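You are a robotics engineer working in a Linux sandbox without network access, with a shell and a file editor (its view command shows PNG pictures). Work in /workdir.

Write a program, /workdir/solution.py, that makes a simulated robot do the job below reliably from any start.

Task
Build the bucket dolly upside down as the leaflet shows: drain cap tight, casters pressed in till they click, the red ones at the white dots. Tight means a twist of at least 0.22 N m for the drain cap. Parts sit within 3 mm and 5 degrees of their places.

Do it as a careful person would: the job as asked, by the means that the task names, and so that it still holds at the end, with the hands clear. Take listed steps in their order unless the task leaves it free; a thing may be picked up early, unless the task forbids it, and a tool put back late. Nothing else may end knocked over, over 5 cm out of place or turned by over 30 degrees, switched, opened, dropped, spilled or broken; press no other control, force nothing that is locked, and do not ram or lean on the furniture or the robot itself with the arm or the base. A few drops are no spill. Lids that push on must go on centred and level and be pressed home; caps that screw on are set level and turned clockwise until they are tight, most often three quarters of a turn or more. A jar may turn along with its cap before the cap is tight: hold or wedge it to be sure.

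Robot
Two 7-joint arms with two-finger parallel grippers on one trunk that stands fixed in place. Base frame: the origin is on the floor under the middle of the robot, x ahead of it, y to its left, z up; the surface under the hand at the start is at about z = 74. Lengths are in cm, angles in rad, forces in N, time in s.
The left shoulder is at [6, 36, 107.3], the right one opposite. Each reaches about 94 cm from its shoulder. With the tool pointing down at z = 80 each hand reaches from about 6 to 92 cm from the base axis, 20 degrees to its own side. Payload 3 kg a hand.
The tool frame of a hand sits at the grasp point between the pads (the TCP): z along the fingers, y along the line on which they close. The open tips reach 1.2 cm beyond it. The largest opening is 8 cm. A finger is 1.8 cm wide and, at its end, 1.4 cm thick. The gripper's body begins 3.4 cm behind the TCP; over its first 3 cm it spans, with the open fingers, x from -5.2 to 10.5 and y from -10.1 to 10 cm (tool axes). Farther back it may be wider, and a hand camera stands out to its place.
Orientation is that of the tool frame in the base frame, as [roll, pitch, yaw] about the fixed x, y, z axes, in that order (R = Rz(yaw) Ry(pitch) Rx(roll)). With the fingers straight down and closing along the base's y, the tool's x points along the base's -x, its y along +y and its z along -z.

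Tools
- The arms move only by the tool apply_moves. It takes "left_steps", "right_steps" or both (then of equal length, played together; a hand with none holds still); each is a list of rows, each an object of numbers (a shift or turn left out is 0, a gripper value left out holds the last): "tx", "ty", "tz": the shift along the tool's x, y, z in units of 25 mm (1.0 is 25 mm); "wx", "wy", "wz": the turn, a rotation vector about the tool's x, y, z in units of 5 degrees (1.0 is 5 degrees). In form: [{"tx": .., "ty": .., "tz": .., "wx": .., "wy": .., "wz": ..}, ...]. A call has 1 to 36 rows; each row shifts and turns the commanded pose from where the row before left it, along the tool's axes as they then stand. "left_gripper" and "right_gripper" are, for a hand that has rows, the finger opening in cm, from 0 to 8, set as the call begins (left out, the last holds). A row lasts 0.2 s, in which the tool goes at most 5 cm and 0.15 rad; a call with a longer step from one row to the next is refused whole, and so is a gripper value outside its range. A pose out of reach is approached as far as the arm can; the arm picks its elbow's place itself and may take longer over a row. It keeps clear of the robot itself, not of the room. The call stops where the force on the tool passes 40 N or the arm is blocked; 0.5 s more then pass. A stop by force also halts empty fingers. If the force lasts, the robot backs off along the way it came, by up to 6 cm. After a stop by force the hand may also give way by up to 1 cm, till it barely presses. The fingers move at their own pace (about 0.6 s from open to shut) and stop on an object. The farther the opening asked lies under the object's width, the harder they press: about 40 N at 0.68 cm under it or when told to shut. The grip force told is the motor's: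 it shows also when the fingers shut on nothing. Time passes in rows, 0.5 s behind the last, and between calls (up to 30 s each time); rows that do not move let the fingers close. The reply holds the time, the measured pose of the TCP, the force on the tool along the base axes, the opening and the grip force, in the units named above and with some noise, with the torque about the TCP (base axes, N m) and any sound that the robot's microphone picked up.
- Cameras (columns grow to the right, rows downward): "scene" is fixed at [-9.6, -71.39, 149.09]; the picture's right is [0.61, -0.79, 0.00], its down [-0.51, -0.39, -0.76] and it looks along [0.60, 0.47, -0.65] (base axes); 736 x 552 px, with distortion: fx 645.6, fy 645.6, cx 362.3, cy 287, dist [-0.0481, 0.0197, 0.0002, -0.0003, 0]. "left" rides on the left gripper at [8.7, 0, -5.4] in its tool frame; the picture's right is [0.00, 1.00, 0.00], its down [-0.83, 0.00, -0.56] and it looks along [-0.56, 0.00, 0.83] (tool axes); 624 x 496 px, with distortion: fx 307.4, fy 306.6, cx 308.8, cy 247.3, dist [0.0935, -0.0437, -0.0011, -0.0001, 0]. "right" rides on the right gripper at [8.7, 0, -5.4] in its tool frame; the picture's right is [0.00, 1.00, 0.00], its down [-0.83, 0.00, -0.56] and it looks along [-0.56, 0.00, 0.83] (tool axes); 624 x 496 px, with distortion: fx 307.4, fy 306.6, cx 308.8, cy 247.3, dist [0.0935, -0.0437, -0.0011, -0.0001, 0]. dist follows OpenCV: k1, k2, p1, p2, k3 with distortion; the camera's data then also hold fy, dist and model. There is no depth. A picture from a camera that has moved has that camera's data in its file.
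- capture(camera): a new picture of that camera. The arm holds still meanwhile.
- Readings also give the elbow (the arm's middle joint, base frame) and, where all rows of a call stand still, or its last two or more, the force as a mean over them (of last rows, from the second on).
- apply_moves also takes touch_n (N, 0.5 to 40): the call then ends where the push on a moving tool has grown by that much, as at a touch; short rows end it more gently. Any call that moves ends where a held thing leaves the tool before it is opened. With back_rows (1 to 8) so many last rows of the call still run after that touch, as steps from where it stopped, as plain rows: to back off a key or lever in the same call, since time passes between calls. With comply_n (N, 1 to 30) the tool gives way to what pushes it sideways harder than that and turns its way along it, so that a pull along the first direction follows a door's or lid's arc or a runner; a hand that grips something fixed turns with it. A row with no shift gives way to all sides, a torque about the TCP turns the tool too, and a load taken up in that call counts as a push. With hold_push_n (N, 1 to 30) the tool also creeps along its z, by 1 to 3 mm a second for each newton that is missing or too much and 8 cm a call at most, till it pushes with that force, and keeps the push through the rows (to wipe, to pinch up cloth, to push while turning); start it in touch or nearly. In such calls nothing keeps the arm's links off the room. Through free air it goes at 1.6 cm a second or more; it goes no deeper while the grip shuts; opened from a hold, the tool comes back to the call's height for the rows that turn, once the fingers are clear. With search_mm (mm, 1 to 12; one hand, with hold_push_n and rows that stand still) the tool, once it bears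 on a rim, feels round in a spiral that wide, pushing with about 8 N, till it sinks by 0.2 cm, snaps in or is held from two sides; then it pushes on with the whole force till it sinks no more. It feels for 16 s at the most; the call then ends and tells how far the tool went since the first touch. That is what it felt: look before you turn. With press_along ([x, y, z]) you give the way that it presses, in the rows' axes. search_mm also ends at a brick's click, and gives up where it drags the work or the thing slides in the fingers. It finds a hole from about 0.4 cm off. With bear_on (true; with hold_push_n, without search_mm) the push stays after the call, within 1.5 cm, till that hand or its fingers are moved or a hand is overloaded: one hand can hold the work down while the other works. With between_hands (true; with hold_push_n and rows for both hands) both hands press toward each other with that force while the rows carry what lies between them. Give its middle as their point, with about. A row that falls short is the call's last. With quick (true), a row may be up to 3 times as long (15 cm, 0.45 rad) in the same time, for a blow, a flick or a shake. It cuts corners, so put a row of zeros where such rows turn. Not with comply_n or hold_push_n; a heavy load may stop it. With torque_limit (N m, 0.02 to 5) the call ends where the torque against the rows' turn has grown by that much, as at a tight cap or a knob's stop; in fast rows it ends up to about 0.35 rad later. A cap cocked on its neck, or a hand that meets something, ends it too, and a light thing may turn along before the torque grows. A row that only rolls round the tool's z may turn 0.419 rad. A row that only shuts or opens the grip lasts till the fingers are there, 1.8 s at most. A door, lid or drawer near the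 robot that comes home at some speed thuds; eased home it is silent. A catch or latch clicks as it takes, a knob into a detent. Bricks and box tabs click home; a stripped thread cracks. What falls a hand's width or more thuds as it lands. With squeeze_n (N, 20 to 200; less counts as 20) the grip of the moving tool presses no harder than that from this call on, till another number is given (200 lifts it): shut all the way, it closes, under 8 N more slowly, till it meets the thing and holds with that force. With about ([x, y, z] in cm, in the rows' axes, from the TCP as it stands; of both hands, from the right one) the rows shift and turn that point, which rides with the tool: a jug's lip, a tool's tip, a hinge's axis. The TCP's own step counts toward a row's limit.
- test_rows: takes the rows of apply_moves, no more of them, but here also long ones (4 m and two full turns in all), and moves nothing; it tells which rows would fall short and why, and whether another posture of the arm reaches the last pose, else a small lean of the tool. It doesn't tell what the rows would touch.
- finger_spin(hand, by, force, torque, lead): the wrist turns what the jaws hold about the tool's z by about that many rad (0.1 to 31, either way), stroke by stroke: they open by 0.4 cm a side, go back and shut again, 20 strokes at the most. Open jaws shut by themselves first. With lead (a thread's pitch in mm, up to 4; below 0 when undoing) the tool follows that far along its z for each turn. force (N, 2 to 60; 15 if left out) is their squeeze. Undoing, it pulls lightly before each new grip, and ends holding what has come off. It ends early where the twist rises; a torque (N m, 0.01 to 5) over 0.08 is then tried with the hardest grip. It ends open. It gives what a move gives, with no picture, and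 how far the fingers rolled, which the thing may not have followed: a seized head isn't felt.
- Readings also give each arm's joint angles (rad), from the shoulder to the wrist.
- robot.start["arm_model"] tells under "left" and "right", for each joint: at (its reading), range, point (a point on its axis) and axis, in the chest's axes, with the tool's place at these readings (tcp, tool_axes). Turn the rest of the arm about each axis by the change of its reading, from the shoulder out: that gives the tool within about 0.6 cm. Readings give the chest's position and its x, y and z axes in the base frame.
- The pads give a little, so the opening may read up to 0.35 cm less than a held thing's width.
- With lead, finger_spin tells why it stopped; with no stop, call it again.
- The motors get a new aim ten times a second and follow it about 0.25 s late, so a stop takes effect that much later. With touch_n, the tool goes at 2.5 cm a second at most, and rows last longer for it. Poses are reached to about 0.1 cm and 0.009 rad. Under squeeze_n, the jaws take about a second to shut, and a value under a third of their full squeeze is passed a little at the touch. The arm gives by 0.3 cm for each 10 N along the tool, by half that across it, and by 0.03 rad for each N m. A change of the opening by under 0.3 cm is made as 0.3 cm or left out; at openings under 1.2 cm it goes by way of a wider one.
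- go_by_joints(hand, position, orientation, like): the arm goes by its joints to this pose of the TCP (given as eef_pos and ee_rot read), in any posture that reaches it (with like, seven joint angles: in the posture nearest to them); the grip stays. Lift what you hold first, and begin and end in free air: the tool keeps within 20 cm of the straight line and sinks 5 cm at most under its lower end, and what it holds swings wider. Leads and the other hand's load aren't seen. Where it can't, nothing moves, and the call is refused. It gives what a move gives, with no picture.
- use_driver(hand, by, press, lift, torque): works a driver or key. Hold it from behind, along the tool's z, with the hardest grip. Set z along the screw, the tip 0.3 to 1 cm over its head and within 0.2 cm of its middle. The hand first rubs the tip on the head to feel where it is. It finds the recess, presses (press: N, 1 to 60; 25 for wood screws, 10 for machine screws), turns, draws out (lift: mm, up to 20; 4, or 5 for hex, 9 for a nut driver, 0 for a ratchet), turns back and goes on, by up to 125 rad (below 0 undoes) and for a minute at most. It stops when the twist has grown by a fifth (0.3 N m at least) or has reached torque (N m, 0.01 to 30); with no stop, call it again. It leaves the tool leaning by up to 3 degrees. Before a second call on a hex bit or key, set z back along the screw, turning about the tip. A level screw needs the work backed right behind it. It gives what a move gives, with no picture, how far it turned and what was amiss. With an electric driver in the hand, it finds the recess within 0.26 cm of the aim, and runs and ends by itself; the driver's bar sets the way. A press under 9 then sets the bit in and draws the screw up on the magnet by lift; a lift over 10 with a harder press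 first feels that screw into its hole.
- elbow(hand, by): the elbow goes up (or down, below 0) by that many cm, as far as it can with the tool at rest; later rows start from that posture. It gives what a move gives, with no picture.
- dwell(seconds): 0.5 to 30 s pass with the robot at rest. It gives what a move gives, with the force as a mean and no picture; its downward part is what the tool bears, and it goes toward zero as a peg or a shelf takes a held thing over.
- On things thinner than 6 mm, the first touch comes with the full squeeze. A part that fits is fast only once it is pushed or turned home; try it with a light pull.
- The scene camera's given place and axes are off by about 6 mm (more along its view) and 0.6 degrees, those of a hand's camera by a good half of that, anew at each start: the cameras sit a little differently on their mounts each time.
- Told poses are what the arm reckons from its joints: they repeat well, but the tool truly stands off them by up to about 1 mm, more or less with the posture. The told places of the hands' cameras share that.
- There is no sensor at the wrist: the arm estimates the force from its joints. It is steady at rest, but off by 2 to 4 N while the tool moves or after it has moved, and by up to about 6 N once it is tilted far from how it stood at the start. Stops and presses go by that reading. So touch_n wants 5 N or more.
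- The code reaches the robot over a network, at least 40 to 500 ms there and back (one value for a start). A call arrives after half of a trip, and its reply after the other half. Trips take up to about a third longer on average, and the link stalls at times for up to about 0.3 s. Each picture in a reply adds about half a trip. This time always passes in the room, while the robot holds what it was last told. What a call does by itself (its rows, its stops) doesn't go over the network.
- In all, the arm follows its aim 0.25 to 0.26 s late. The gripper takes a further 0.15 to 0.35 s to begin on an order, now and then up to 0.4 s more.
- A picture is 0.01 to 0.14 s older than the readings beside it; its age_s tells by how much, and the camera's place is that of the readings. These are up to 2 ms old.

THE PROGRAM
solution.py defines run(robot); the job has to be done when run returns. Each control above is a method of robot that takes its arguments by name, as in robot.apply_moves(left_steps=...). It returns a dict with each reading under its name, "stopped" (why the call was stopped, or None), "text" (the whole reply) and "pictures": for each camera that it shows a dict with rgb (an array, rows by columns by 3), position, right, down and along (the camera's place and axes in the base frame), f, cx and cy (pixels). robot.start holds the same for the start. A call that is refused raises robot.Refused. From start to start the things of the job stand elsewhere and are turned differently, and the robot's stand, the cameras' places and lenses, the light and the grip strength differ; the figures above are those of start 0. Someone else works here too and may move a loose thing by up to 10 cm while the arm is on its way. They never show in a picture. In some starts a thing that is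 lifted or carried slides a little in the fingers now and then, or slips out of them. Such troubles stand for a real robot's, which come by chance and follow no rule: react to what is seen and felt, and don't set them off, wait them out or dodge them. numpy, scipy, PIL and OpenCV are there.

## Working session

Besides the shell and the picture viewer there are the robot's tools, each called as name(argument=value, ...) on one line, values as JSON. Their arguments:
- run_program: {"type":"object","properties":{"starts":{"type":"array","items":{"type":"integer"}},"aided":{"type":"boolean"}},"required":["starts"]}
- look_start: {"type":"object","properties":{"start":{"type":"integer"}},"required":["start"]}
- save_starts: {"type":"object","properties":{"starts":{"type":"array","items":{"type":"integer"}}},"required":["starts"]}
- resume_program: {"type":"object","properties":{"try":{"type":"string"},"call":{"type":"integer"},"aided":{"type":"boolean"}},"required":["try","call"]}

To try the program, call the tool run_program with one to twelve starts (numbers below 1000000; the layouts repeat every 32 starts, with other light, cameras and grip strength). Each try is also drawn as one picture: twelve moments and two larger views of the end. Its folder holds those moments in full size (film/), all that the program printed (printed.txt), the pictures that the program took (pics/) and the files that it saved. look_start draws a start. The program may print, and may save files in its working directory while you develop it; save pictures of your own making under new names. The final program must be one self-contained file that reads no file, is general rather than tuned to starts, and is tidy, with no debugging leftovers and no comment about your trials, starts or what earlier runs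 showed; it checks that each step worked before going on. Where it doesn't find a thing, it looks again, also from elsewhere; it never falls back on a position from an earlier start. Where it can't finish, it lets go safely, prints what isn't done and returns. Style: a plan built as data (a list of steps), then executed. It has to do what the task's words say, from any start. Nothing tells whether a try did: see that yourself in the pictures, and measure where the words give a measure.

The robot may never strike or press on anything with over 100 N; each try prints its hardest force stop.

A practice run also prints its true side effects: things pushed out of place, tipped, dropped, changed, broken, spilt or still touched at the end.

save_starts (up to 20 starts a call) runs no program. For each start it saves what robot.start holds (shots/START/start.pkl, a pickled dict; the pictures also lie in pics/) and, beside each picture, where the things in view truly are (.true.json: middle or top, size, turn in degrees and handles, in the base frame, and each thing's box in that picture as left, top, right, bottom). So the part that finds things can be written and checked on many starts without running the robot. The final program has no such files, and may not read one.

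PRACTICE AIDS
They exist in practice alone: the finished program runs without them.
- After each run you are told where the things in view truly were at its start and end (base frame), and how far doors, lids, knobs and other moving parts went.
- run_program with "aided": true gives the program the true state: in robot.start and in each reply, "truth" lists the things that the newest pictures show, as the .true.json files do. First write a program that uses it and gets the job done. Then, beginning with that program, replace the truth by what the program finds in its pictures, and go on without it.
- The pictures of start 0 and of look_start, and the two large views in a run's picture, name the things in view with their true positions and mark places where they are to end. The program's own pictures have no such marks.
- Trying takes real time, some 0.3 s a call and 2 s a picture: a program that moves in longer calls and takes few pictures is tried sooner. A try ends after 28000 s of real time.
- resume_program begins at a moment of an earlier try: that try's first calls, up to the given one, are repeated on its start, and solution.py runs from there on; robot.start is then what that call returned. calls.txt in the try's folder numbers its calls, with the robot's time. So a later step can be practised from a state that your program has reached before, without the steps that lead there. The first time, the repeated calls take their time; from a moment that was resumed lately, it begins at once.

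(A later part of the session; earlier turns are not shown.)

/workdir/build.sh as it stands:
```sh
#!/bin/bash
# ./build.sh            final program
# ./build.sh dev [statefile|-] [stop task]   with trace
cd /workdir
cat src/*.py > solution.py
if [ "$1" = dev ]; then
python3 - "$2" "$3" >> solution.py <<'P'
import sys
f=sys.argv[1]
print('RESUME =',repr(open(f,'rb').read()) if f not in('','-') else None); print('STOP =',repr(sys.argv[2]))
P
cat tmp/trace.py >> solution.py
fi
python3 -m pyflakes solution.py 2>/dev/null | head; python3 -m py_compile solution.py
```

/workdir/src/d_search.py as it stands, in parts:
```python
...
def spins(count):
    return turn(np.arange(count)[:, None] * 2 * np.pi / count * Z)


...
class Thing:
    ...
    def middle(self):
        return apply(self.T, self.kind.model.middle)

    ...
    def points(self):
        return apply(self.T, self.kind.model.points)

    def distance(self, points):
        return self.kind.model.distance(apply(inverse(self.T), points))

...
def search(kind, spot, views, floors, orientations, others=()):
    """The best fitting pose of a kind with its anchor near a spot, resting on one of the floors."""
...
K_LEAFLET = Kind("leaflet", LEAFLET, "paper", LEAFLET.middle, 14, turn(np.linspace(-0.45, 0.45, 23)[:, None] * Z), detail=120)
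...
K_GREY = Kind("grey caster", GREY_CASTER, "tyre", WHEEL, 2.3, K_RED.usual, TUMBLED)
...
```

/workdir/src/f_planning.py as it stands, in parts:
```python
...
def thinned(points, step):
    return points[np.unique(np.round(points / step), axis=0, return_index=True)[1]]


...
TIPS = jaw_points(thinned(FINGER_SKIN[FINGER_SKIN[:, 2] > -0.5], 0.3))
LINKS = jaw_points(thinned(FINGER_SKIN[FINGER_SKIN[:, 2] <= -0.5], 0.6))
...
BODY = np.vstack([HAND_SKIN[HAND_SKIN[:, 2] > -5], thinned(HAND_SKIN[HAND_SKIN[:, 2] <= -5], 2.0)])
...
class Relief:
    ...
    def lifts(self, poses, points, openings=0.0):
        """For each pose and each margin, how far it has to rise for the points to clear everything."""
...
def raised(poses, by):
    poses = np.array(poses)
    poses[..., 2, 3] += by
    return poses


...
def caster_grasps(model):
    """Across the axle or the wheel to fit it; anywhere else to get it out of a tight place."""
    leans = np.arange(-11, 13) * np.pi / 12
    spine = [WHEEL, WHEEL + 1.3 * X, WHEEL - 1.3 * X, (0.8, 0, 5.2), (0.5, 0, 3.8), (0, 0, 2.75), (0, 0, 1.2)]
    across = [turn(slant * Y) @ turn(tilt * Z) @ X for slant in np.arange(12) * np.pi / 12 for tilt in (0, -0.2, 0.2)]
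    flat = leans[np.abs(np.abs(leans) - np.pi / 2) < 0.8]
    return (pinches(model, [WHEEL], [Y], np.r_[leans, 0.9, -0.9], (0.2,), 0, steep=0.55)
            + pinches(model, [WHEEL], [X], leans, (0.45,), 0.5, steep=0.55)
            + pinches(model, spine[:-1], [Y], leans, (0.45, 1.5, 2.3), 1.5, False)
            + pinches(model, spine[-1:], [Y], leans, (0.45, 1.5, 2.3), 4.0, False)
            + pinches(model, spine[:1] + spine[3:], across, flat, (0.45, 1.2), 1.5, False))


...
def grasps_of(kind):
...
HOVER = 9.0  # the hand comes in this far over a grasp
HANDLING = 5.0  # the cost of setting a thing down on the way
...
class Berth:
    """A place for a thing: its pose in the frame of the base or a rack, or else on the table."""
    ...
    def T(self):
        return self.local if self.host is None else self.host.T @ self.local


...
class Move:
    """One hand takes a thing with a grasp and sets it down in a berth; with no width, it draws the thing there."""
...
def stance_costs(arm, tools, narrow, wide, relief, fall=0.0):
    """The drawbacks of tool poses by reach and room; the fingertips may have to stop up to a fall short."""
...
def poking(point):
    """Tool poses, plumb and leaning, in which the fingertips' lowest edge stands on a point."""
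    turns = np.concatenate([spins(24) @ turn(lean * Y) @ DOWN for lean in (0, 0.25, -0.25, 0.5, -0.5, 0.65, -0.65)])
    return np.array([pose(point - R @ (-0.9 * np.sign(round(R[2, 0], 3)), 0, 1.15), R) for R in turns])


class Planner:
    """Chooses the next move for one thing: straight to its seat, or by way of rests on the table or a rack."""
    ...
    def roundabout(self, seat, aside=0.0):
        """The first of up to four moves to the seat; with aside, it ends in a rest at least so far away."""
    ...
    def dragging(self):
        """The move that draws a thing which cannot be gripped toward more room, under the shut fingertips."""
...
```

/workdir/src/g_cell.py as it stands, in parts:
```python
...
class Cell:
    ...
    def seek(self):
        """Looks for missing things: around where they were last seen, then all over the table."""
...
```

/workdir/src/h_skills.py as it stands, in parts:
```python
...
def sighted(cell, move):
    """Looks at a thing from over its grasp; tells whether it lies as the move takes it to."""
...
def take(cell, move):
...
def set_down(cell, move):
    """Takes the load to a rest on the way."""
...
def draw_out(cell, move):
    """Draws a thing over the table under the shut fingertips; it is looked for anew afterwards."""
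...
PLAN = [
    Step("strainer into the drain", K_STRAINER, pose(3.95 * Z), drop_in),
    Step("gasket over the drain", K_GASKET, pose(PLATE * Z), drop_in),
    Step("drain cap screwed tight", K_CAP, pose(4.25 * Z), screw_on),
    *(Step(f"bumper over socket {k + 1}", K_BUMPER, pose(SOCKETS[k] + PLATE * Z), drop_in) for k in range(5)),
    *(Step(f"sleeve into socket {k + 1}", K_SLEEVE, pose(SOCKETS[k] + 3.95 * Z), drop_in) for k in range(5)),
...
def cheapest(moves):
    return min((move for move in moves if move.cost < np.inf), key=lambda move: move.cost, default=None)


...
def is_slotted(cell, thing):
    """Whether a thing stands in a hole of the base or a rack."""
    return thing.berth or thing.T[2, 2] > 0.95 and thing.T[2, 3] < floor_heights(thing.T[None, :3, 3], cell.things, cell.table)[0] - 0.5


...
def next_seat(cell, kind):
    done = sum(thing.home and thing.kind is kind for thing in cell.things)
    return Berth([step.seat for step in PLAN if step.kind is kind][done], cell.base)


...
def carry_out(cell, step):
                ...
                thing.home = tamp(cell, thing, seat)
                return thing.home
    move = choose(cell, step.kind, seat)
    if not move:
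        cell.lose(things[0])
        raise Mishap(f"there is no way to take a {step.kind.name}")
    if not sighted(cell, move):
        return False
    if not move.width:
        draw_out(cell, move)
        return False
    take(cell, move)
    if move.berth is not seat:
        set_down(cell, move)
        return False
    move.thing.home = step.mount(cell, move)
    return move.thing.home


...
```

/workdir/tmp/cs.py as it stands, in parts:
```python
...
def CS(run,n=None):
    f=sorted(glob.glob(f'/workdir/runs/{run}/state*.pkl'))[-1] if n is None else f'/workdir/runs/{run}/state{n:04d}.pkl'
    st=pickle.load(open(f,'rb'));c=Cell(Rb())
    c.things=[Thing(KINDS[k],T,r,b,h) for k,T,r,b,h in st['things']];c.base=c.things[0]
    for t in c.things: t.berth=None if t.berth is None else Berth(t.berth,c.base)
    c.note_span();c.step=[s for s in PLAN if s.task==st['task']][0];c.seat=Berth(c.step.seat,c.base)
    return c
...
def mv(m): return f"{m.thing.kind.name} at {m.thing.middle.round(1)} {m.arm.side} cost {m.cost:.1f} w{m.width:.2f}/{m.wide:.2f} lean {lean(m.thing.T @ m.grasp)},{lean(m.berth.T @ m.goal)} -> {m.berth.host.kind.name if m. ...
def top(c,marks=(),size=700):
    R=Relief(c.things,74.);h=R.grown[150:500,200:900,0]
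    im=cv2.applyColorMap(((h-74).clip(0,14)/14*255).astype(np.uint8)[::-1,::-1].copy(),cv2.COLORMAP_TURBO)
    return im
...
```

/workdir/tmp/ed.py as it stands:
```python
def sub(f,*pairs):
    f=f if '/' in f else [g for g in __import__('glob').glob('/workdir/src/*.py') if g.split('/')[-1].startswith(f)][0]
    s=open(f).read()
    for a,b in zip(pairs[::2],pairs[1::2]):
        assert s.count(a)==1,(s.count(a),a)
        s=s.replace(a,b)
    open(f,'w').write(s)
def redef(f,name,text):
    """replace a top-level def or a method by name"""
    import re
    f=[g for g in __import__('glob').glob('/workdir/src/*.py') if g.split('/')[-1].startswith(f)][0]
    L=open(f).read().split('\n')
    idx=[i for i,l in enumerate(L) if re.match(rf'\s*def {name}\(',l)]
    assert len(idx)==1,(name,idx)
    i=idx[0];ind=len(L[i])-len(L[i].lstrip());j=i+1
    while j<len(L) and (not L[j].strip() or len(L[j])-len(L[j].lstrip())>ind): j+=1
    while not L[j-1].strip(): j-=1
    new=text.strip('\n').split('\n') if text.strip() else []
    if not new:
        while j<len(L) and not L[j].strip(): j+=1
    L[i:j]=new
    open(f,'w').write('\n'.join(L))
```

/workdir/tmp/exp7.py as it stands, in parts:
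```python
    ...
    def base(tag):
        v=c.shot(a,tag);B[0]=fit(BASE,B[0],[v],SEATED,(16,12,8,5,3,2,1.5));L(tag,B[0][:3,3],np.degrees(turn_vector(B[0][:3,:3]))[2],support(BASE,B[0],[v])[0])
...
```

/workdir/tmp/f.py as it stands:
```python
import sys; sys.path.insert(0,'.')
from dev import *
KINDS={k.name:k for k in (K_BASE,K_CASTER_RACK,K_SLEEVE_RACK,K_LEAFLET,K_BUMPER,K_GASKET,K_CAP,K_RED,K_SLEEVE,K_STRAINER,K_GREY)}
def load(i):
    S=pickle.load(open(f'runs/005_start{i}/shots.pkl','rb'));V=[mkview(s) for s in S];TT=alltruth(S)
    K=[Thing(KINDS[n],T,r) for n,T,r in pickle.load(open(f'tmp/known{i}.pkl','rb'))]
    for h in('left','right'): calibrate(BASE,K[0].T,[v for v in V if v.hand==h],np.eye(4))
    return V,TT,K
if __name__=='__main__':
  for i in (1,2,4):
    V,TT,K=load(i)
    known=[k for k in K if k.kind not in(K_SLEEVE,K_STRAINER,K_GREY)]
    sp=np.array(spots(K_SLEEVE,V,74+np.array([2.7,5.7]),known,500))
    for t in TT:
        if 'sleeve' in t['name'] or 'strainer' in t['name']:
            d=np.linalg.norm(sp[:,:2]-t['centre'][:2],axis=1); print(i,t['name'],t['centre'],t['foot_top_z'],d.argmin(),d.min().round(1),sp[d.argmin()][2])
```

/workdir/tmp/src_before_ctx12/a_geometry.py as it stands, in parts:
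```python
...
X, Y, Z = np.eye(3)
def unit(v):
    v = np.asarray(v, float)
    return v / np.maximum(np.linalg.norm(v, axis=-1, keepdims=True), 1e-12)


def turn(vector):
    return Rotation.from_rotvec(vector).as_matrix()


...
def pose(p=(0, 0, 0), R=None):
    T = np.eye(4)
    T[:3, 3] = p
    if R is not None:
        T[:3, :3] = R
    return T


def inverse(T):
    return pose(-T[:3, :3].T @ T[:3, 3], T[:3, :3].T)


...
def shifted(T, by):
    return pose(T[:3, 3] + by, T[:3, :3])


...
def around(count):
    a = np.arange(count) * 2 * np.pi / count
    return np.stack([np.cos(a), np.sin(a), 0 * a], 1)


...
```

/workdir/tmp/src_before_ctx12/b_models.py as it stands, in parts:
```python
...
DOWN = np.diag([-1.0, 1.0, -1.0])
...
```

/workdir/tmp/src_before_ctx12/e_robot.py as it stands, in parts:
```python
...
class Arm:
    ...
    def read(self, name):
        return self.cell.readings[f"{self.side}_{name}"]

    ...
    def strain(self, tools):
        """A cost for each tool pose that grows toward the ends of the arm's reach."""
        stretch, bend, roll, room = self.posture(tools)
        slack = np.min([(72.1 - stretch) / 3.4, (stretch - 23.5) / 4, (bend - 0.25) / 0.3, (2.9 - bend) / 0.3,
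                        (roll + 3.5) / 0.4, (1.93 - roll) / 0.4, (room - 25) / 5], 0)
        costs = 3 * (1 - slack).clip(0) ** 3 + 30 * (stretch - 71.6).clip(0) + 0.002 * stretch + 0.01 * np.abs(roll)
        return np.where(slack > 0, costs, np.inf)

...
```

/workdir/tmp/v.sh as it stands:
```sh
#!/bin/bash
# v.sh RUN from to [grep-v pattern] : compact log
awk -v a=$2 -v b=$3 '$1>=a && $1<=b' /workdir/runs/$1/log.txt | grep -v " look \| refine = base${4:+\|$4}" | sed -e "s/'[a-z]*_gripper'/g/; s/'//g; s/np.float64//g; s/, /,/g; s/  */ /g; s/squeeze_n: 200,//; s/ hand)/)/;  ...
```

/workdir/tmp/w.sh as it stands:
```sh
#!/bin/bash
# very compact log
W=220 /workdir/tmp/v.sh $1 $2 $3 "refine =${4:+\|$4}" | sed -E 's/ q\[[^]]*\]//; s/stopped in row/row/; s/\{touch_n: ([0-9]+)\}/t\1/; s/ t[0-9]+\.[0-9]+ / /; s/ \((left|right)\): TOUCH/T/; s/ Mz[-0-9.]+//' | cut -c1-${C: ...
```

```bash
cd /workdir && grep "carry_out: \|MISHAP\|sighted: \|FINAL\|VALUE\|lay_out" runs/035_start42/log.txt | sed -n '1,/grey caster into socket 1/p' | grep -v "sighted: \(bumper\|sleeve\)" | cut -c1-170 | head -70; cat > tmp/t1.py <<'E'
from cs import *
c=CS('035_start42',634)
print(c.span)
for t in c.things: 
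    if not t.home: print(t.kind.name,t.middle,t.T[2,:3],t.T[:3,2])
for t in c.loose:
    P=Planner(c,t)
    print('take exact',P.take[:,P.grasps.exact].min(1),'rough',P.take.min(1))
    print(mv(P.dragging()))
cv2.imwrite('/workdir/tmp/a.png',top(c))
E
cd tmp; OMP_NUM_THREADS=1 python3 t1.py
```

```text
  76  lay_out: =====
  76   sighted: grey caster at [89.8  5.9 75.5] left cost 32.2 w5.00/6.30 lean 30,29 -> table [71.3 36.3 75.5]
  82    MISHAP the fingers met something on their way to a grey caster
  82  lay_out: =====
  82   sighted: grey caster at [89.8  5.9 75.5] left cost 32.7 w5.00/6.30 lean 30,29 -> table [71.3 36.3 75.5]
  86  lay_out: =====
  98   sighted: grey caster at [85.8  2.6 75.5] left cost 37.5 w5.11/6.41 lean 21,21 -> table [68.9 36.3 75.5]
 106    MISHAP the grasp of a grey caster failed
 106  lay_out: =====
 106   sighted: grey caster at [85.9  2.6 75.5] left cost 39.1 w5.11/6.41 lean 21,21 -> table [68.9 36.3 75.5]
 110  lay_out: =====
 122   sighted: grey caster at [89.4  4.4 75.5] left cost 35.5 w5.12/6.42 lean 31,31 -> table [71.3 36.3 75.5]
 131    MISHAP the grasp of a grey caster failed
 131  lay_out: =====
 131   sighted: grey caster at [89.4  4.4 75.5] left cost 37.2 w5.12/6.42 lean 31,31 -> table [71.3 36.3 75.5]
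 135  lay_out: =====
 143  carry_out: ===== strainer into the drain  real 572s cpu 179s
 143   sighted: strainer at [ 92.7 -47.6  75.2] right cost 5.5 w2.61/3.91 lean 33,33 -> base [68.  -6.3 78. ]
 163  carry_out: ===== gasket over the drain  real 608s cpu 183s
 163   sighted: gasket at [ 89.5 -38.4  74.4] right cost 3.3 w0.71/2.01 lean 17,17 -> base [68.  -6.3 77.5]
 185  carry_out: ===== gasket over the drain  real 642s cpu 187s
 195  carry_out: ===== gasket over the drain  real 667s cpu 190s
 201  carry_out: ===== drain cap screwed tight  real 678s cpu 191s
 201   sighted: drain cap at [ 84.2 -49.7  75.8] right cost 2.3 w4.18/5.48 lean 0,0 -> base [68.  -6.1 78.3]
 255  carry_out: ===== bumper over socket 1  real 864s cpu 193s
 274  carry_out: ===== bumper over socket 2  real 899s cpu 196s
 302  carry_out: ===== bumper over socket 3  real 967s cpu 200s
 329  carry_out: ===== bumper over socket 4  real 1024s cpu 203s
 366  carry_out: ===== bumper over socket 5  real 1081s cpu 206s
 393  carry_out: ===== sleeve into socket 1  real 1118s cpu 209s
 409  carry_out: ===== sleeve into socket 2  real 1154s cpu 212s
 425  carry_out: ===== sleeve into socket 3  real 1195s cpu 215s
 443  carry_out: ===== sleeve into socket 4  real 1236s cpu 217s
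 459  carry_out: ===== sleeve into socket 5  real 1294s cpu 220s
 478  carry_out: ===== red caster into socket 3  real 1344s cpu 224s
 478   sighted: red caster at [85.8 30.3 75.5] left cost 18.7 w6.35/7.65 lean 15,15 -> table [83.6 37.7 75.5]
 494  carry_out: ===== red caster into socket 3  real 1381s cpu 228s
 494   sighted: red caster at [80.  40.8 75.5] left cost 9.2 w5.00/6.30 lean 45,44 -> base [56.9  3.  78.6]
 510  carry_out: ===== red caster into socket 3  real 1431s cpu 230s
 510   sighted: red caster at [58.4  2.5 83.3] left cost 0.5 w3.00/4.30 lean 0,0 -> base [56.8  2.9 78.6]
 526  carry_out: ===== red caster into socket 4  real 1527s cpu 232s
 526   sighted: red caster at [64.6 13.1 75.5] right cost 19.4 w6.87/7.57 lean 13,13 -> table [ 68.5 -51.2  75.5]
 543  carry_out: ===== red caster into socket 4  real 1563s cpu 235s
 543   sighted: red caster at [ 70.  -45.8  75.5] right cost 15.2 w5.00/6.30 lean 0,0 -> table [ 78.6 -36.1  75.5]
 559  carry_out: ===== red caster into socket 4  real 1589s cpu 238s
 559   sighted: red caster at [ 75.1 -39.2  75.5] right cost 9.2 w5.00/6.30 lean 45,44 -> base [ 56.7 -13.8  78.5]
 576  carry_out: ===== red caster into socket 4  real 1646s cpu 240s
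 576   sighted: red caster at [ 58.3 -13.4  83.3] right cost 0.5 w3.00/4.30 lean 0,0 -> base [ 56.8 -13.7  78.6]
 589  carry_out: ===== grey caster into socket 1  real 1709s cpu 242s
((np.float64(55.038467714029025), 85), (np.float64(-57.47964938584136), np.float64(46.52035061415864)))
base [69.77 -5.48 77.1 ] [ 0. -0.  1.] [-0.  0.  1.]
leaflet [103.6    0.89  87.21] [-0. -0.  1.] [ 0. -0.  1.]
caster rack [69.   24.91 75.41] [-0.  0.  1.] [ 0. -0.  1.]
sleeve rack [ 69.04 -29.47  75.02] [0. 0. 1.] [0. 0. 1.]
```

View /workdir/runs/035_start42/film.png

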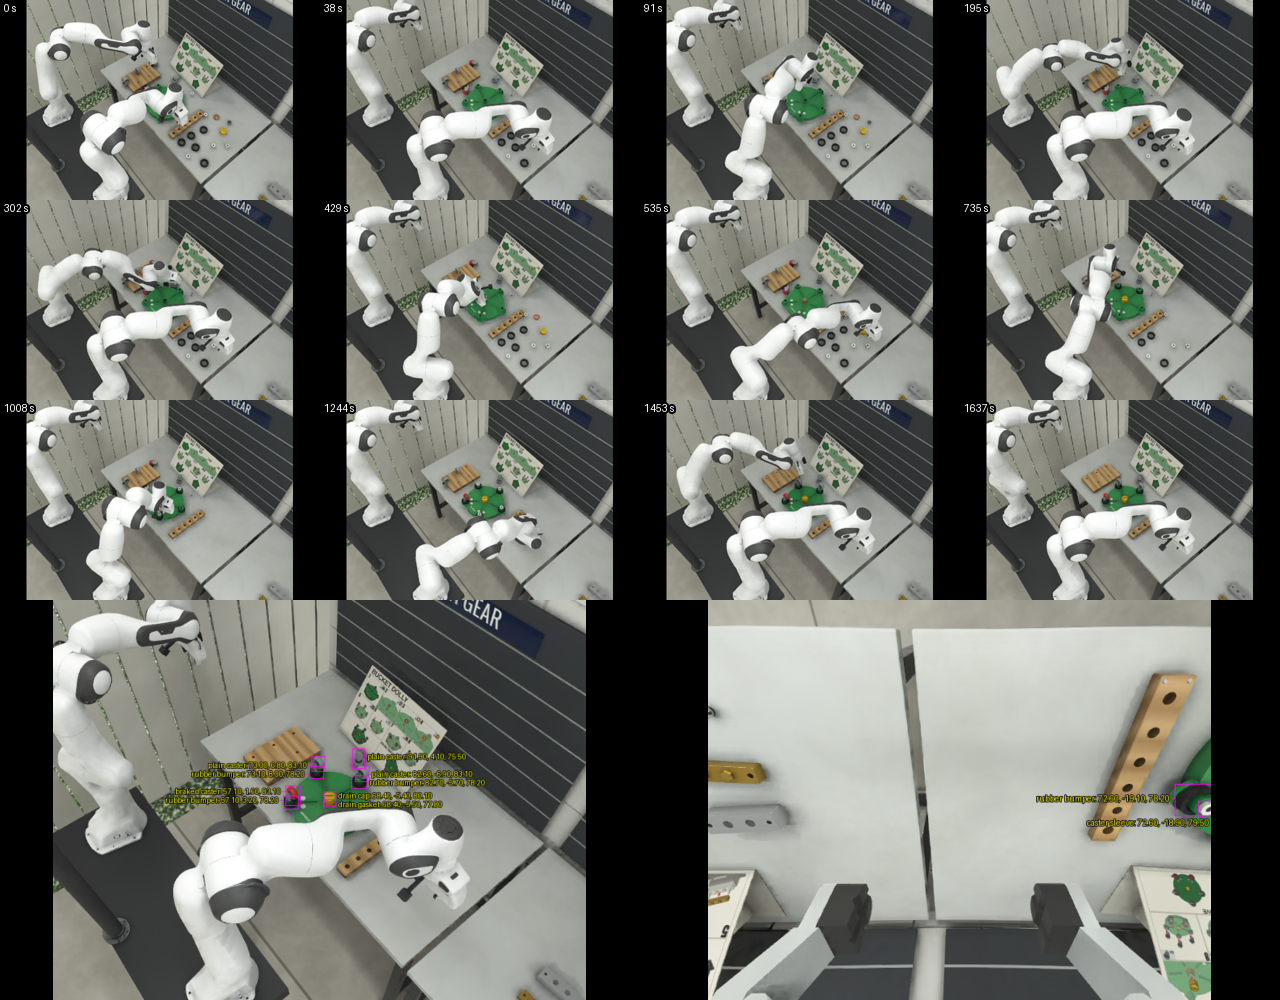

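```bash
cd /workdir && C=175 tmp/w.sh 035_start42 76 143 | grep -v "^ *[0-9]* \. [lr][0-9]* {g: 8.0}"
```

```text
 76 examine = grey caster r0.42 [69.01,30.44,74.41] up[-0.0,0.0,1.0] yaw-90.2 TRUTH d[0.01,-0.03,0.05] tilt0 yaw-90.0
 76 seek: []
 76 lay_out: =====
 76 sighted: grey caster at [89.8 5.9 75.5] left cost 32.2 w5.00/6.30 lean 30,29 -> table [71.3 36.3 75.5]
 77 . l22 {g: 6.3} p[87.42,6.39,86.53] F[-2.2,0.1,-0.5] w6.3 
 79 . l4 {g: 6.3} p[87.53,14.55,86.54] F[-2.4,-0.9,-1.7] w6.3 
 80 locate = True grey caster r0.53 [94.41,6.05,75.5] up[-0.97,0.25,-0.0] yaw-104.2 
 80 sighted = True
 80 take: 
 81 . l6 {g: 6.3} p[87.42,6.53,78.62] F[-3.8,-1.1,-1.4] w6.3 
 82 . l7 t8 p[87.48,6.48,78.35] F[-2.1,-0.4,-1.6] w6.3 row 4T 
 82 MISHAP the fingers met something on their way to a grey caster
 82 lay_out: =====
 82 sighted: grey caster at [89.8 5.9 75.5] left cost 32.7 w5.00/6.30 lean 30,29 -> table [71.3 36.3 75.5]
 83 . l26 {g: 6.3} p[87.12,6.23,82.5] F[-1.4,-0.1,-1.7] w6.3 
 85 . l4 {g: 6.3} p[87.1,14.3,86.45] F[-3.1,-0.3,-1.5] w6.3 
 86 locate = False grey caster r0.53 [94.41,6.05,75.5] up[-0.97,0.25,-0.0] yaw-104.2 
 86 sighted = False
 86 lay_out: =====
 86 seek: [(grey caster,1)]
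 92 find_all = grey caster [86. 3. 75.]r0.53
 92 examine: grey caster r0.53 [90.47,3.02,75.5] up[-0.98,0.19,-0.0] yaw-100.7 
 98 examine = grey caster r0.54 [90.44,3.0,75.5] up[-0.98,0.18,-0.0] yaw-100.6 
 98 sighted: grey caster at [85.8 2.6 75.5] left cost 37.5 w5.11/6.41 lean 21,21 -> table [68.9 36.3 75.5]
 99 . l17 {g: 6.41} p[79.45,2.55,82.55] F[-3.1,-0.1,-2.9] w6.4 
 101 . l3 {g: 6.41} p[77.74,8.17,82.63] F[-0.5,0.0,-1.5] w6.4 
 102 locate = True grey caster r0.73 [90.45,3.05,75.5] up[-0.98,0.18,-0.0] yaw-100.2 
 102 sighted = True
 102 take: 
 103 . l6 {g: 6.41} p[83.11,2.92,78.87] F[-2.7,-0.2,-1.7] w6.4 
 104 . l8 t8 p[83.44,2.53,76.64] F[-1.6,-0.2,-0.6] w6.4 
 105 . l1 {g: 0.0} p[83.42,2.55,76.59] F[-2.1,-1.4,-0.6] w0.0 
 106 . l1 {g: 6.41} p[83.43,2.55,76.61] F[-2.2,-1.5,-0.7] w6.42 
 106 MISHAP the grasp of a grey caster failed
 106 lay_out: =====
 106 sighted: grey caster at [85.9 2.6 75.5] left cost 39.1 w5.11/6.41 lean 21,21 -> table [68.9 36.3 75.5]
 107 . l6 {g: 6.41} p[79.46,2.54,82.63] F[-1.4,-0.4,-1.4] w6.42 
 109 . l3 {g: 6.41} p[77.77,8.26,82.54] F[-2.4,-0.7,-2.6] w6.42 
 110 locate = False grey caster r0.73 [90.45,3.05,75.5] up[-0.98,0.18,-0.0] yaw-100.2 
 110 sighted = False
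 110 lay_out: =====
 110 seek: [(grey caster,1)]
 116 find_all = grey caster [89. 4. 75.]r0.52
 116 examine: grey caster r0.52 [93.47,6.65,75.5] up[-0.97,-0.22,-0.0] yaw-77.0 
 122 examine = grey caster r0.56 [93.5,6.58,75.5] up[-0.98,-0.21,-0.0] yaw-77.9 
 122 sighted: grey caster at [89.4 4.4 75.5] left cost 35.5 w5.12/6.42 lean 31,31 -> table [71.3 36.3 75.5]
 123 . l18 {g: 6.42} p[86.88,3.67,82.45] F[-2.2,0.6,-2.2] w6.4 
 125 . l4 {g: 6.42} p[81.21,-1.96,86.51] F[-3.7,-1.1,-1.1] w6.4 
 126 locate = True grey caster r0.77 [93.48,6.66,75.5] up[-0.97,-0.23,-0.0] yaw-76.8 
 126 sighted = True
 126 take: 
 127 . l6 {g: 6.42} p[86.76,4.26,79.03] F[-3.2,-0.9,-1.3] w6.4 
 128 . l9 t8 p[86.97,3.57,76.56] F[-2.1,-0.7,-0.1] w6.4 
 129 . l1 p[86.92,3.7,76.47] F[-2.0,0.1,-1.4] w6.4 
 130 . l1 {g: 0.0} p[86.98,3.62,76.95] F[-1.6,-1.8,4.4] w0.0 
 131 . l1 {g: 6.42} p[86.96,3.62,76.91] F[-2.0,0.8,-2.2] w6.38 
 131 MISHAP the grasp of a grey caster failed
 131 lay_out: =====
 131 sighted: grey caster at [89.4 4.4 75.5] left cost 37.2 w5.12/6.42 lean 31,31 -> table [71.3 36.3 75.5]
 132 . l5 {g: 6.42} p[84.08,0.96,82.06] F[-2.0,-0.9,-1.2] w6.38 
 134 . l3 {g: 6.42} p[86.93,7.7,82.56] F[-1.6,-0.5,-0.5] w6.38 
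 135 locate = False grey caster r0.77 [93.48,6.66,75.5] up[-0.97,-0.23,-0.0] yaw-76.8 
 135 sighted = False
 135 lay_out: =====
 135 seek: [(grey caster,1)]
 141 find_all = grey caster [92. 4. 75.]r0.45
 141 examine: grey caster r0.45 [95.64,6.81,75.5] up[-0.94,-0.35,-0.0] yaw-69.2 
 143 examine = grey caster r0.49 [95.6,6.81,75.5] up[-0.93,-0.36,-0.0] yaw-69.1 
 143 carry_out: ===== strainer into the drain real 572s cpu 179s
 143 sighted: strainer at [ 92.7 -47.6 75.2] right cost 5.5 w2.61/3.91 lean 33,33 -> base [68. -6.3 78. ]
```

```bash
cd /workdir && python3 - <<'E'
import glob,re,collections
res=collections.defaultdict(list)
for f in sorted(glob.glob('runs/0[23][0-9]_*/log.txt')):
    if int(f[5:8])<24: continue
    L=open(f).read().split('\n')
    cur=None
    for l in L:
        m=re.search(r'sighted: (\w+) caster at \[(.*?)\] (\w+) cost (\S+) w([\d.]+)/([\d.]+) lean (\d+),(\d+)',l)
        if m: cur=[m[5],m[7],f[5:-8],l.split()[0],None]; continue
        if cur and 'take:' in l: cur[4]='ok'; res[cur[0]].append(cur)
        if cur and 'MISHAP' in l and cur[4]=='ok': cur[4]=l.split('MISHAP')[1].strip().replace('grey ','').replace('red ','')[:32]
        if 'carry_out:' in l or 'lay_out:' in l: cur=None
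for w in sorted(res):
    c=collections.Counter(r[4] for r in res[w]); print(w,dict(c),[f'{r[2]}:{r[3]}:lean{r[1]}' for r in res[w] if 'grasp' in r[4] or 'met' in r[4]])
E
cat > tmp/t1.py <<'E'
from cs import *
g=grasps_of(K_GREY)
print(len(g))
import collections
c=collections.Counter()
for r in g[~g.exact]:
    T=r.tool; p=T[:3,3]+1.2*T[:3,2]
    if abs(T[1,1])<0.9 and T[1,2]>0 and r.wide-r.width>1: print(f'{r.width:.2f} cost {r.cost:.1f} tcp',T[:3,3],'close',T[:3,1],'z',T[:3,2]) if T[0,1]>0 and abs(r.width-5.1)<0.15 and T[1,2]>0.9 and abs(T[2,1])<0.1 else 0
E
cd tmp; OMP_NUM_THREADS=1 python3 t1.py
```

```text
0.96 {'ok': 1} []
0.99 {'ok': 1} []
1.00 {'ok': 10, 'a caster does not go into its pl': 1} []
1.96 {'ok': 1} []
2.76 {'ok': 1} []
2.88 {'a caster did not come away: stop': 1, 'ok': 3} []
2.92 {'ok': 1} []
3.00 {'ok': 209, 'a caster did not click': 2, 'a caster does not go into its pl': 2, 'a caster slipped out of the fing': 1} []
3.07 {'ok': 1} []
3.51 {'ok': 1} []
3.63 {'ok': 2, 'a caster slipped out of the fing': 1} []
3.65 {'ok': 1} []
4.96 {'ok': 1} []
5.00 {'ok': 193, 'the left hand was stopped on its': 8, 'the right hand was stopped on it': 4, 'a caster did not come away: stop': 2, 'the fingers met something on the': 1, 'a caster slipped out of the fing': 2} ['035_start42:76:lean30']
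5.09 {'ok': 1} []
5.11 {'the grasp of a caster failed': 1} ['035_start42:98:lean21']
5.12 {'ok': 1, 'the grasp of a caster failed': 2} ['034_start38:584:lean20', '035_start42:122:lean31']
5.94 {'ok': 1} []
6.00 {'ok': 1} []
6.09 {'ok': 3} []
6.10 {'ok': 1} []
6.11 {'ok': 3} []
6.15 {'ok': 2} []
6.18 {'ok': 1} []
6.21 {'ok': 1} []
6.23 {'ok': 1} []
6.24 {'ok': 3} []
6.34 {'ok': 8} []
6.35 {'ok': 6} []
6.49 {'ok': 2} []
6.61 {'the grasp of a caster failed': 1, 'ok': 1} ['031_start24:449:lean14']
6.87 {'ok': 5} []
6.94 {'ok': 1} []
7.06 {'ok': 1} []
7.11 {'ok': 1} []
7.16 {'ok': 2} []
7.19 {'ok': 2} []
5016
5.00 cost 1.5 tcp [ 1.49 -0.43  6.51] close [1. 0. 0.] z [ 0.    0.97 -0.26]
5.00 cost 1.9 tcp [ 1.49 -1.16  6.7 ] close [1. 0. 0.] z [ 0.    0.97 -0.26]
5.00 cost 1.5 tcp [ 1.49 -0.45  6.39] close [1. 0. 0.] z [ 0.  1. -0.]
5.00 cost 1.9 tcp [ 1.49 -1.2   6.39] close [1. 0. 0.] z [ 0.  1. -0.]
5.00 cost 1.5 tcp [ 1.49 -0.43  6.27] close [1. 0. 0.] z [0.   0.97 0.26]
5.00 cost 1.9 tcp [ 1.49 -1.16  6.08] close [1. 0. 0.] z [0.   0.97 0.26]
5.13 cost 1.5 tcp [ 1.4  -0.43  6.51] close [ 0.98 -0.2   0.  ] z [ 0.19  0.95 -0.26]
5.13 cost 1.5 tcp [ 1.4  -0.44  6.39] close [ 0.98 -0.2   0.  ] z [0.2  0.98 0.  ]
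5.13 cost 1.5 tcp [ 1.4  -0.43  6.27] close [ 0.98 -0.2   0.  ] z [0.19 0.95 0.26]
5.13 cost 1.5 tcp [ 1.58 -0.43  6.51] close [0.98 0.2  0.  ] z [-0.19  0.95 -0.26]
5.13 cost 1.5 tcp [ 1.58 -0.44  6.39] close [0.98 0.2  0.  ] z [-0.2   0.98  0.  ]
5.13 cost 1.5 tcp [ 1.58 -0.43  6.27] close [0.98 0.2  0.  ] z [-0.19  0.95  0.26]
4.99 cost 1.5 tcp [ 1.49 -0.43  5.32] close [1. 0. 0.] z [ 0.    0.97 -0.26]
4.99 cost 1.9 tcp [ 1.49 -1.16  5.51] close [1. 0. 0.] z [ 0.    0.97 -0.26]
4.96 cost 1.5 tcp [ 1.49 -0.45  5.2 ] close [1. 0. 0.] z [ 0.  1. -0.]
4.96 cost 1.9 tcp [ 1.49 -1.2   5.2 ] close [1. 0. 0.] z [ 0.  1. -0.]
4.98 cost 1.5 tcp [ 1.49 -0.43  5.08] close [1. 0. 0.] z [0.   0.97 0.26]
5.07 cost 1.5 tcp [ 1.38 -0.56  5.32] close [ 0.98 -0.2   0.  ] z [ 0.19  0.95 -0.26]
5.09 cost 1.5 tcp [ 1.37 -0.57  5.2 ] close [ 0.98 -0.2   0.  ] z [0.2  0.98 0.  ]
5.09 cost 1.5 tcp [ 1.37 -0.56  5.08] close [ 0.98 -0.2   0.  ] z [0.19 0.95 0.26]
5.09 cost 1.5 tcp [ 1.55 -0.29  5.32] close [0.98 0.2  0.  ] z [-0.19  0.95 -0.26]
5.09 cost 1.9 tcp [ 1.69 -1.    5.51] close [0.98 0.2  0.  ] z [-0.19  0.95 -0.26]
5.09 cost 1.5 tcp [ 1.55 -0.31  5.2 ] close [0.98 0.2  0.  ] z [-0.2   0.98  0.  ]
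5.07 cost 1.5 tcp [ 1.55 -0.29  5.08] close [0.98 0.2  0.  ] z [-0.19  0.95  0.26]
```

```bash
cd /workdir && cat > tmp/t1.py <<'E'
from cs import *
def G(n):
    c=CS('035_start42',n)
    for t in [t for t in c.loose if t.kind is K_GREY and t.middle[0]>85]: c.things.remove(t)
    zz=unit(np.array([-0.93,-0.36,0]));xx=np.array([np.cos(np.radians(-69.1)),np.sin(np.radians(-69.1)),0]);xx=unit(xx-zz*(xx@zz))
    t=Thing(K_GREY,pose([95.6,6.81,75.5],np.stack([xx,np.cross(zz,xx),zz],1)));c.things.append(t);return c,t
for n in (143,478,589,611,634):
    c,t=G(n)
    P=Planner(c,t)
    print(n,t.middle,'take exact',P.take[:,P.grasps.exact].min(1),'rough',P.take.min(1))
    m=P.dragging();print('  ',mv(m),m.berth.T[:3,3]-t.T[:3,3])
    pts=t.points[t.points[:,2]>76.3]
    pts=thinned(pts,0.7)
    turns=np.concatenate([spins(36) @ turn(lean * Y) @ turn(side*X) @ DOWN for lean in (0,0.25,-0.25,0.5,-0.5,0.65,-0.65,0.8,-0.8,0.95,-0.95) for side in (0,0.25,-0.25,0.5,-0.5)])
    for arm in c.arms:
        best=[]
        for p in pts[::3]:
            tools=np.array([pose(p - R @ (-0.9 * np.sign(round(R[2, 0], 3)), 0, 1.15), R) for R in turns])
            k=stance_costs(arm,tools,np.zeros(len(tools)),np.zeros(len(tools)),P.relief)
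            best.append((k.min(),np.isfinite(k).sum(),p,tools[k.argmin()]))
        b=min(best,key=lambda b:b[0]);print('    ',arm.side,round(b[0],1),b[1],b[2],'z',b[3][:3,2],'y',b[3][:3,1])
L=[t for t in c.things if t.kind is K_LEAFLET][0];print(L.points.min(0),L.points.max(0))
cv2.imwrite('/workdir/tmp/a.png',top(c))
E
cd tmp; OMP_NUM_THREADS=1 python3 t1.py
```

```text
143 [91.91  4.02 75.5 ] take exact [inf inf] rough [inf inf]
   grey caster at [91.9  4.  75.5] left cost inf w0.00/0.00 lean 0,0 -> table [91.1  6.8 75.5] [-4.5  0.   0. ]
     left 4.4 34 [87.99  3.19 76.48] z [ 0.46 -0.39 -0.8 ] y [0.64 0.77 0.  ]
     right inf 0 [88.48  1.73 76.48] z [ 0.  0. -1.] y [0. 1. 0.]
478 [91.91  4.02 75.5 ] take exact [inf inf] rough [inf inf]
   grey caster at [91.9  4.  75.5] left cost inf w0.00/0.00 lean 0,0 -> table [91.1  6.8 75.5] [-4.5  0.   0. ]
     left 4.4 29 [87.99  3.19 76.48] z [ 0.46 -0.39 -0.8 ] y [0.64 0.77 0.  ]
     right inf 0 [88.48  1.73 76.48] z [ 0.  0. -1.] y [0. 1. 0.]
589 [91.91  4.02 75.5 ] take exact [inf inf] rough [inf inf]
   grey caster at [91.9  4.  75.5] left cost inf w0.00/0.00 lean 0,0 -> table [91.1  6.8 75.5] [-4.5  0.   0. ]
     left 4.4 29 [87.99  3.19 76.48] z [ 0.46 -0.39 -0.8 ] y [0.64 0.77 0.  ]
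     right inf 0 [88.48  1.73 76.48] z [ 0.  0. -1.] y [0. 1. 0.]
611 [91.91  4.02 75.5 ] take exact [inf inf] rough [inf inf]
   grey caster at [91.9  4.  75.5] left cost inf w0.00/0.00 lean 0,0 -> table [91.1  6.8 75.5] [-4.5  0.   0. ]
     left 5.6 16 [87.99  3.19 76.48] z [ 0.51 -0.14 -0.85] y [ 0.6  -0.65  0.46]
     right inf 0 [88.48  1.73 76.48] z [ 0.  0. -1.] y [0. 1. 0.]
634 [91.91  4.02 75.5 ] take exact [inf inf] rough [inf inf]
   grey caster at [91.9  4.  75.5] left cost inf w0.00/0.00 lean 0,0 -> table [91.1  6.8 75.5] [-4.5  0.   0. ]
     left 21.4 3 [88.74  4.23 76.48] z [ 0.44 -0.7  -0.56] y [-0.78 -0.61  0.14]
     right inf 0 [88.48  1.73 76.48] z [ 0.  0. -1.] y [0. 1. 0.]
[ 93.94 -20.97  74.  ] [113.26  22.74 100.41]
```

```bash
cd /workdir && python3 - <<'E'
import sys; sys.path.insert(0,'tmp')
from ed import *
sub('f','across, flat, (0.45, 1.2), 1.5, False))','across, flat, (0.45, 0.85), 1.5, False))')
redef('f','dragging','''
    def touch_points(self):
        """Where fingertips can bear on the thing from above: its summit, and the level faces a little under that."""
        thing = self.thing
        points = thing.points[self.relief.lifts(np.array([pose(point) for point in thing.points]), 0 * Z[None])[:, 0] < 0]
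        under = points[:, 2].max(initial=0) - points[:, 2]
        level = np.all([thing.distance(points + side - 0.15 * Z) < 0 for side in 0.45 * around(6)], 0)
        groups = thinned(points[under < 0.15], 0.6), thinned(points[level & (under < 0.7)], 1.2)
        return [top for tops in groups for top in sorted(tops, key=lambda top: np.linalg.norm(top - thing.middle))[:24:2]]

    def dragging(self):
        """The move that draws a thing which cannot be gripped toward more room, under the shut fingertips."""
        thing, ways, (low, high) = self.thing, 4.5 * around(16), np.array(self.cell.span).T
        slides = np.array([shifted(thing.T, share * way) for way in ways for share in (0.25, 0.5, 0.75, 1)])
        crowding = self.relief.lifts(slides, self.kind.model.points).clip(0, 3).reshape(len(ways), -1).mean(1)
        ends = (thing.middle + ways)[:, :2]
        crowding += 0.3 * np.linalg.norm(ends - ends.clip(low, high), axis=1) + 0.01 * np.linalg.norm(ends - (low + high) / 2, axis=1)
        tools = np.concatenate([poking(top) @ pose(side * Y) for top in self.touch_points() or [thing.middle] for side in (0, 0.9, -0.9)])
        tips = tools[:, :3, 3] + 1.15 * tools[:, :3, 2]
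        off_top = np.linalg.norm((tips - thing.middle)[:, :2], axis=1) / 3 + 2 * (tips[:, 2].max() - tips[:, 2] > 0.5)
        shut, moves = np.zeros(len(tools)), []
        for arm in self.cell.arms:
            kept = np.argsort(stance_costs(arm, tools, shut, shut, self.relief) + off_top)[:400]
            for k in np.argsort(crowding)[:7]:
                stances = (stance_costs(arm, pose(share * ways[k]) @ tools[kept], shut, shut, self.relief) for share in (0, 0.5, 1))
                costs = sum(stances) / 3 + off_top[kept] + 8 * crowding[k]
                grasp = inverse(thing.T) @ tools[kept[costs.argmin()]]
                moves.append(Move(costs.min(), arm, thing, grasp, 0, 0, False, False, Berth(shifted(thing.T, ways[k])), grasp))
        return min(moves, key=lambda move: move.cost)
''')
redef('h','lay_out','''
def bring_on(cell, move):
    """Makes a move that ends short of the seat."""
    if move.width:
        take(cell, move)
        set_down(cell, move)
    else:
        draw_out(cell, move)


def lay_out(cell):
    """Moves a thing that the mounted parts would shut in to a free place; tells whether there is none such."""
    if cell.lost:
        cell.seek()
    foreseen = [Thing(step.kind, cell.base.T @ step.seat) for step in PLAN]
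    for thing in cell.loose:
        earlier = foreseen[:max(i for i, step in enumerate(PLAN) if step.kind is thing.kind)]
        earlier = [other for other in earlier if other.kind is not thing.kind or thing.kind is K_GREY]
        now, later = Planner(cell, thing), Planner(cell, thing, earlier).take.min()
        shut_in = later == np.inf and Planner(cell, thing, earlier, cell.loose).take.min() == np.inf
        if shut_in or later > now.take.min() + HANDLING:
            move = cheapest([now.roundabout(next_seat(cell, thing.kind), 6)])
            if not move and shut_in and not is_slotted(cell, thing):
                move = cheapest([now.dragging()])
            if move:
                if sighted(cell, move):
                    bring_on(cell, move)
                return False
    return True
''')
sub('h','''    if not move.width:
        draw_out(cell, move)
        return False
    take(cell, move)
    if move.berth is not seat:
        set_down(cell, move)
        return False
''','''    if move.berth is not seat:
        bring_on(cell, move)
        return False
    take(cell, move)
''')
E
./build.sh dev; cat > tmp/t1.py <<'E'
from cs import *
import time
def G(n):
    c=CS('035_start42',n)
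    for t in [t for t in c.loose if t.kind is K_GREY and t.middle[0]>85]: c.things.remove(t)
    zz=unit(np.array([-0.93,-0.36,0]));xx=np.array([np.cos(np.radians(-69.1)),np.sin(np.radians(-69.1)),0]);xx=unit(xx-zz*(xx@zz))
    t=Thing(K_GREY,pose([95.6,6.81,75.5],np.stack([xx,np.cross(zz,xx),zz],1)));c.things.append(t);return c,t
for n in (143,589,611,634):
    c,t=G(n)
    for k in range(4):
        P=Planner(c,t);t0=time.time()
        print(n,t.middle,'take exact',P.take[:,P.grasps.exact].min(1),'rough',P.take.min(1))
        if P.take.min()<np.inf: print('   ',mv(P.roundabout(next_seat(c,K_GREY),6)));break
        m=P.dragging();print('  ',mv(m),m.berth.T[:3,3]-t.T[:3,3],(t.T@m.grasp)[:3,3],round(time.time()-t0,1))
        if m.cost==np.inf: break
        t.T=m.berth.T
E
cd tmp; OMP_NUM_THREADS=1 python3 t1.py; cat mock.py | head -70
```

```text
143 [91.91  4.02 75.5 ] take exact [inf inf] rough [inf inf]
   grey caster at [91.9  4.  75.5] left cost inf w0.00/0.00 lean 0,0 -> table [91.1  6.8 75.5] [-4.5  0.   0. ] [91.9   3.89 78.03] 0.2
589 [91.91  4.02 75.5 ] take exact [inf inf] rough [inf inf]
   grey caster at [91.9  4.  75.5] left cost inf w0.00/0.00 lean 0,0 -> table [91.1  6.8 75.5] [-4.5  0.   0. ] [91.9   3.89 78.03] 0.2
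611 [91.91  4.02 75.5 ] take exact [inf inf] rough [inf inf]
   grey caster at [91.9  4.  75.5] left cost inf w0.00/0.00 lean 0,0 -> table [91.1  6.8 75.5] [-4.5  0.   0. ] [91.9   3.89 78.03] 0.2
634 [91.91  4.02 75.5 ] take exact [inf inf] rough [inf inf]
   grey caster at [91.9  4.  75.5] left cost inf w0.00/0.00 lean 0,0 -> table [91.1  6.8 75.5] [-4.5  0.   0. ] [91.9   3.89 78.03] 0.2
# smoke test without pictures: kinematic robot, things from tmp/known, vision stubbed
import sys; sys.path.insert(0,'.'); sys.path.insert(0,'tmp')
import dev; from dev import *
from f import KINDS
class R:
    class Refused(Exception): pass
    def __init__(s):
        s.T={'left':pose((68,5,105),DOWN),'right':pose((43,-53,109),DOWN)};s.w={'left':8,'right':8};s.n=0;s.start=s.rd();s.pic=pickle.load(open('runs/005_start0/shots.pkl','rb'))[0]['pic']
    def rd(s,stop=None):
        d={'stopped':stop,'text':'heard: snap'}
        for h in s.T: d.update({h+'_eef_pos':s.T[h][:3,3].tolist(),h+'_ee_rot':Rotation.from_matrix(s.T[h][:3,:3]).as_euler('xyz').tolist(),h+'_gripper_width':s.w[h],h+'_ft_force':[0,0,0],h+'_moment':[0,0,.6*(s.n%2)],h+'_joint angles':[0]*7})
        return d
    def apply_moves(s,**k):
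        s.n+=1
        for h in s.T:
            for r in k.get(h+'_steps',[]):
                t=np.array([r.get(a,0) for a in('tx','ty','tz')])*2.5;w=np.radians([r.get(a,0)*5 for a in('wx','wy','wz')])
                assert np.linalg.norm(t)<=5 and (np.linalg.norm(w)<=.15 or abs(w[2])<=.419 and not w[:2].any() and not t.any()),(t,w)
                s.T[h]=s.T[h]@pose(t,turn(w))
            if h+'_gripper' in k: s.w[h]=k[h+'_gripper'] or W[0]
        return s.rd('torque' if 'torque_limit' in k else None)
    def dwell(s,**k): return s.rd()
    def capture(s,camera):
        C=s.T[camera]@SIGHT;s.n+=1
        return {**s.rd(),'pictures':{camera:{**s.pic,'position':C[:3,3],'right':C[:3,0],'down':C[:3,1],'along':C[:3,2]}}}
W=[1]
_t=dev.take
def tk(c,m): W[0]=m.width;_t(c,m)
dev.take=tk;dev.clings=lambda *a:False
dev.refine=lambda kind,T,*a,**k:Thing(kind,T,1);dev.rested=lambda t,*a:t;dev.rated=lambda k,T,*a:Thing(k,T,1);dev.fit=lambda m,T,*a,**k:T
for i in sys.argv[1:]:
    r=R()
    def gb(c):
        c.survey();c.things=[Thing(KINDS[n],T,q) for n,T,q in pickle.load(open(f'tmp/known{i}.pkl','rb'))];c.base=c.things[0];c.note_span()
        c.circle(c.base.middle,30,3,c.base,c.arms[:1],9)
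    dev.get_bearings=lambda c:gb(c) or True;dev.support=lambda *a,**k:1;t0=time.time();dev.run(r);print(i,r.n,time.time()-t0)
```

```bash
cd /workdir && python3 - <<'E'
import sys; sys.path.insert(0,'tmp')
from ed import *
sub('f','''side in 0.45 * around(6)], 0)
        groups = thinned(points[under < 0.15], 0.6), thinned(points[level & (under < 0.7)], 1.2)
        return [top for tops in groups for top in sorted(tops, key=lambda top: np.linalg.norm(top - thing.middle))[:24:2]]
''','''side in 0.25 * around(6)], 0)
        return list(thinned(points[(under < 0.15) | level & (under < 0.7)], 0.6))
''')
E
./build.sh dev; cd tmp; cat >> t1.py <<'E'
c,t=G(143);P=Planner(c,t);tp=np.array(P.touch_points());print(len(tp),tp[np.argsort(tp[:,0])[:6]])
arm=c.arms[0]
for p in tp[np.argsort(tp[:,0])[:40:4]]:
    tools=poking(p);z=np.zeros(len(tools))
    s=arm.strain(tools)+arm.strain(raised(tools,HOVER))
    print(p,'reach',np.isfinite(s).sum(),'reach0',np.isfinite(arm.strain(tools)).sum(),'tips',(np.isfinite(s)&(P.relief.lifts(tools,TIPS,z)[:,0]<-0.1)).sum(),'links',(np.isfinite(s)&(P.relief.lifts(tools,LINKS,z)[:,0]<-0.2)).sum(),'body',(np.isfinite(s)&(P.relief.lifts(tools,BODY,z)[:,0]<-0.3)).sum())
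E
OMP_NUM_THREADS=1 python3 t1.py
```

```text
143 [91.91  4.02 75.5 ] take exact [inf inf] rough [inf inf]
   grey caster at [91.9  4.  75.5] left cost 14.6 w0.00/0.00 lean 37,37 -> table [91.1  6.8 75.5] [-4.5  0.   0. ] [87.91  3.25 77.94] 0.7
143 [87.41  4.02 75.5 ] take exact [inf inf] rough [inf inf]
   grey caster at [87.4  4.  75.5] left cost 4.5 w0.00/0.00 lean 28,28 -> table [87.9 10.  75.5] [-3.18  3.18  0.  ] [86.29  6.19 78.32] 0.8
143 [84.23  7.2  75.5 ] take exact [inf inf] rough [3.01  inf]
    grey caster at [84.2  7.2 75.5] left cost 25.1 w5.13/6.43 lean 13,13 -> table [59.5  9.7 75.5]
589 [91.91  4.02 75.5 ] take exact [inf inf] rough [inf inf]
   grey caster at [91.9  4.  75.5] left cost 14.9 w0.00/0.00 lean 37,37 -> table [91.4  8.5 75.5] [-4.16  1.72  0.  ] [87.91  3.25 77.94] 0.7
589 [87.76  5.74 75.5 ] take exact [inf inf] rough [18.46   inf]
    grey caster at [87.8  5.7 75.5] left cost 45.7 w3.89/5.19 lean 31,31 -> table [73.8 35.6 75.5]
611 [91.91  4.02 75.5 ] take exact [inf inf] rough [inf inf]
   grey caster at [91.9  4.  75.5] left cost 15.5 w0.00/0.00 lean 37,37 -> table [91.4  8.5 75.5] [-4.16  1.72  0.  ] [87.91  3.25 77.94] 0.7
611 [87.76  5.74 75.5 ] take exact [inf inf] rough [18.46   inf]
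    grey caster at [87.8  5.7 75.5] left cost 35.5 w3.89/5.19 lean 31,31 -> table [73.8 35.6 75.5]
634 [91.91  4.02 75.5 ] take exact [inf inf] rough [inf inf]
   grey caster at [91.9  4.  75.5] left cost inf w0.00/0.00 lean 37,37 -> table [91.1  6.8 75.5] [-4.5  0.   0. ] [88.39  3.87 77.94] 0.7
95 [[88.39  2.74 76.48]
 [88.4   3.52 76.48]
 [88.51  2.36 76.48]
 [88.53  3.9  76.48]
 [88.72  3.07 76.48]
 [88.74  4.23 76.48]]
[88.39  2.74 76.48] reach 4 reach0 4 tips 4 links 4 body 0
[88.72  3.07 76.48] reach 4 reach0 4 tips 4 links 4 body 0
[88.98  1.73 76.48] reach 0 reach0 0 tips 0 links 0 body 0
[89.1   2.9  76.48] reach 0 reach0 0 tips 0 links 0 body 0
[89.22  3.64 76.48] reach 0 reach0 0 tips 0 links 0 body 0
[89.34  4.2  76.51] reach 2 reach0 2 tips 2 links 2 body 0
[89.71  4.88 76.48] reach 0 reach0 0 tips 0 links 0 body 0
[89.92  3.79 76.48] reach 0 reach0 0 tips 0 links 0 body 0
[90.06  1.29 76.48] reach 0 reach0 0 tips 0 links 0 body 0
[90.31  4.68 76.88] reach 0 reach0 0 tips 0 links 0 body 0
```

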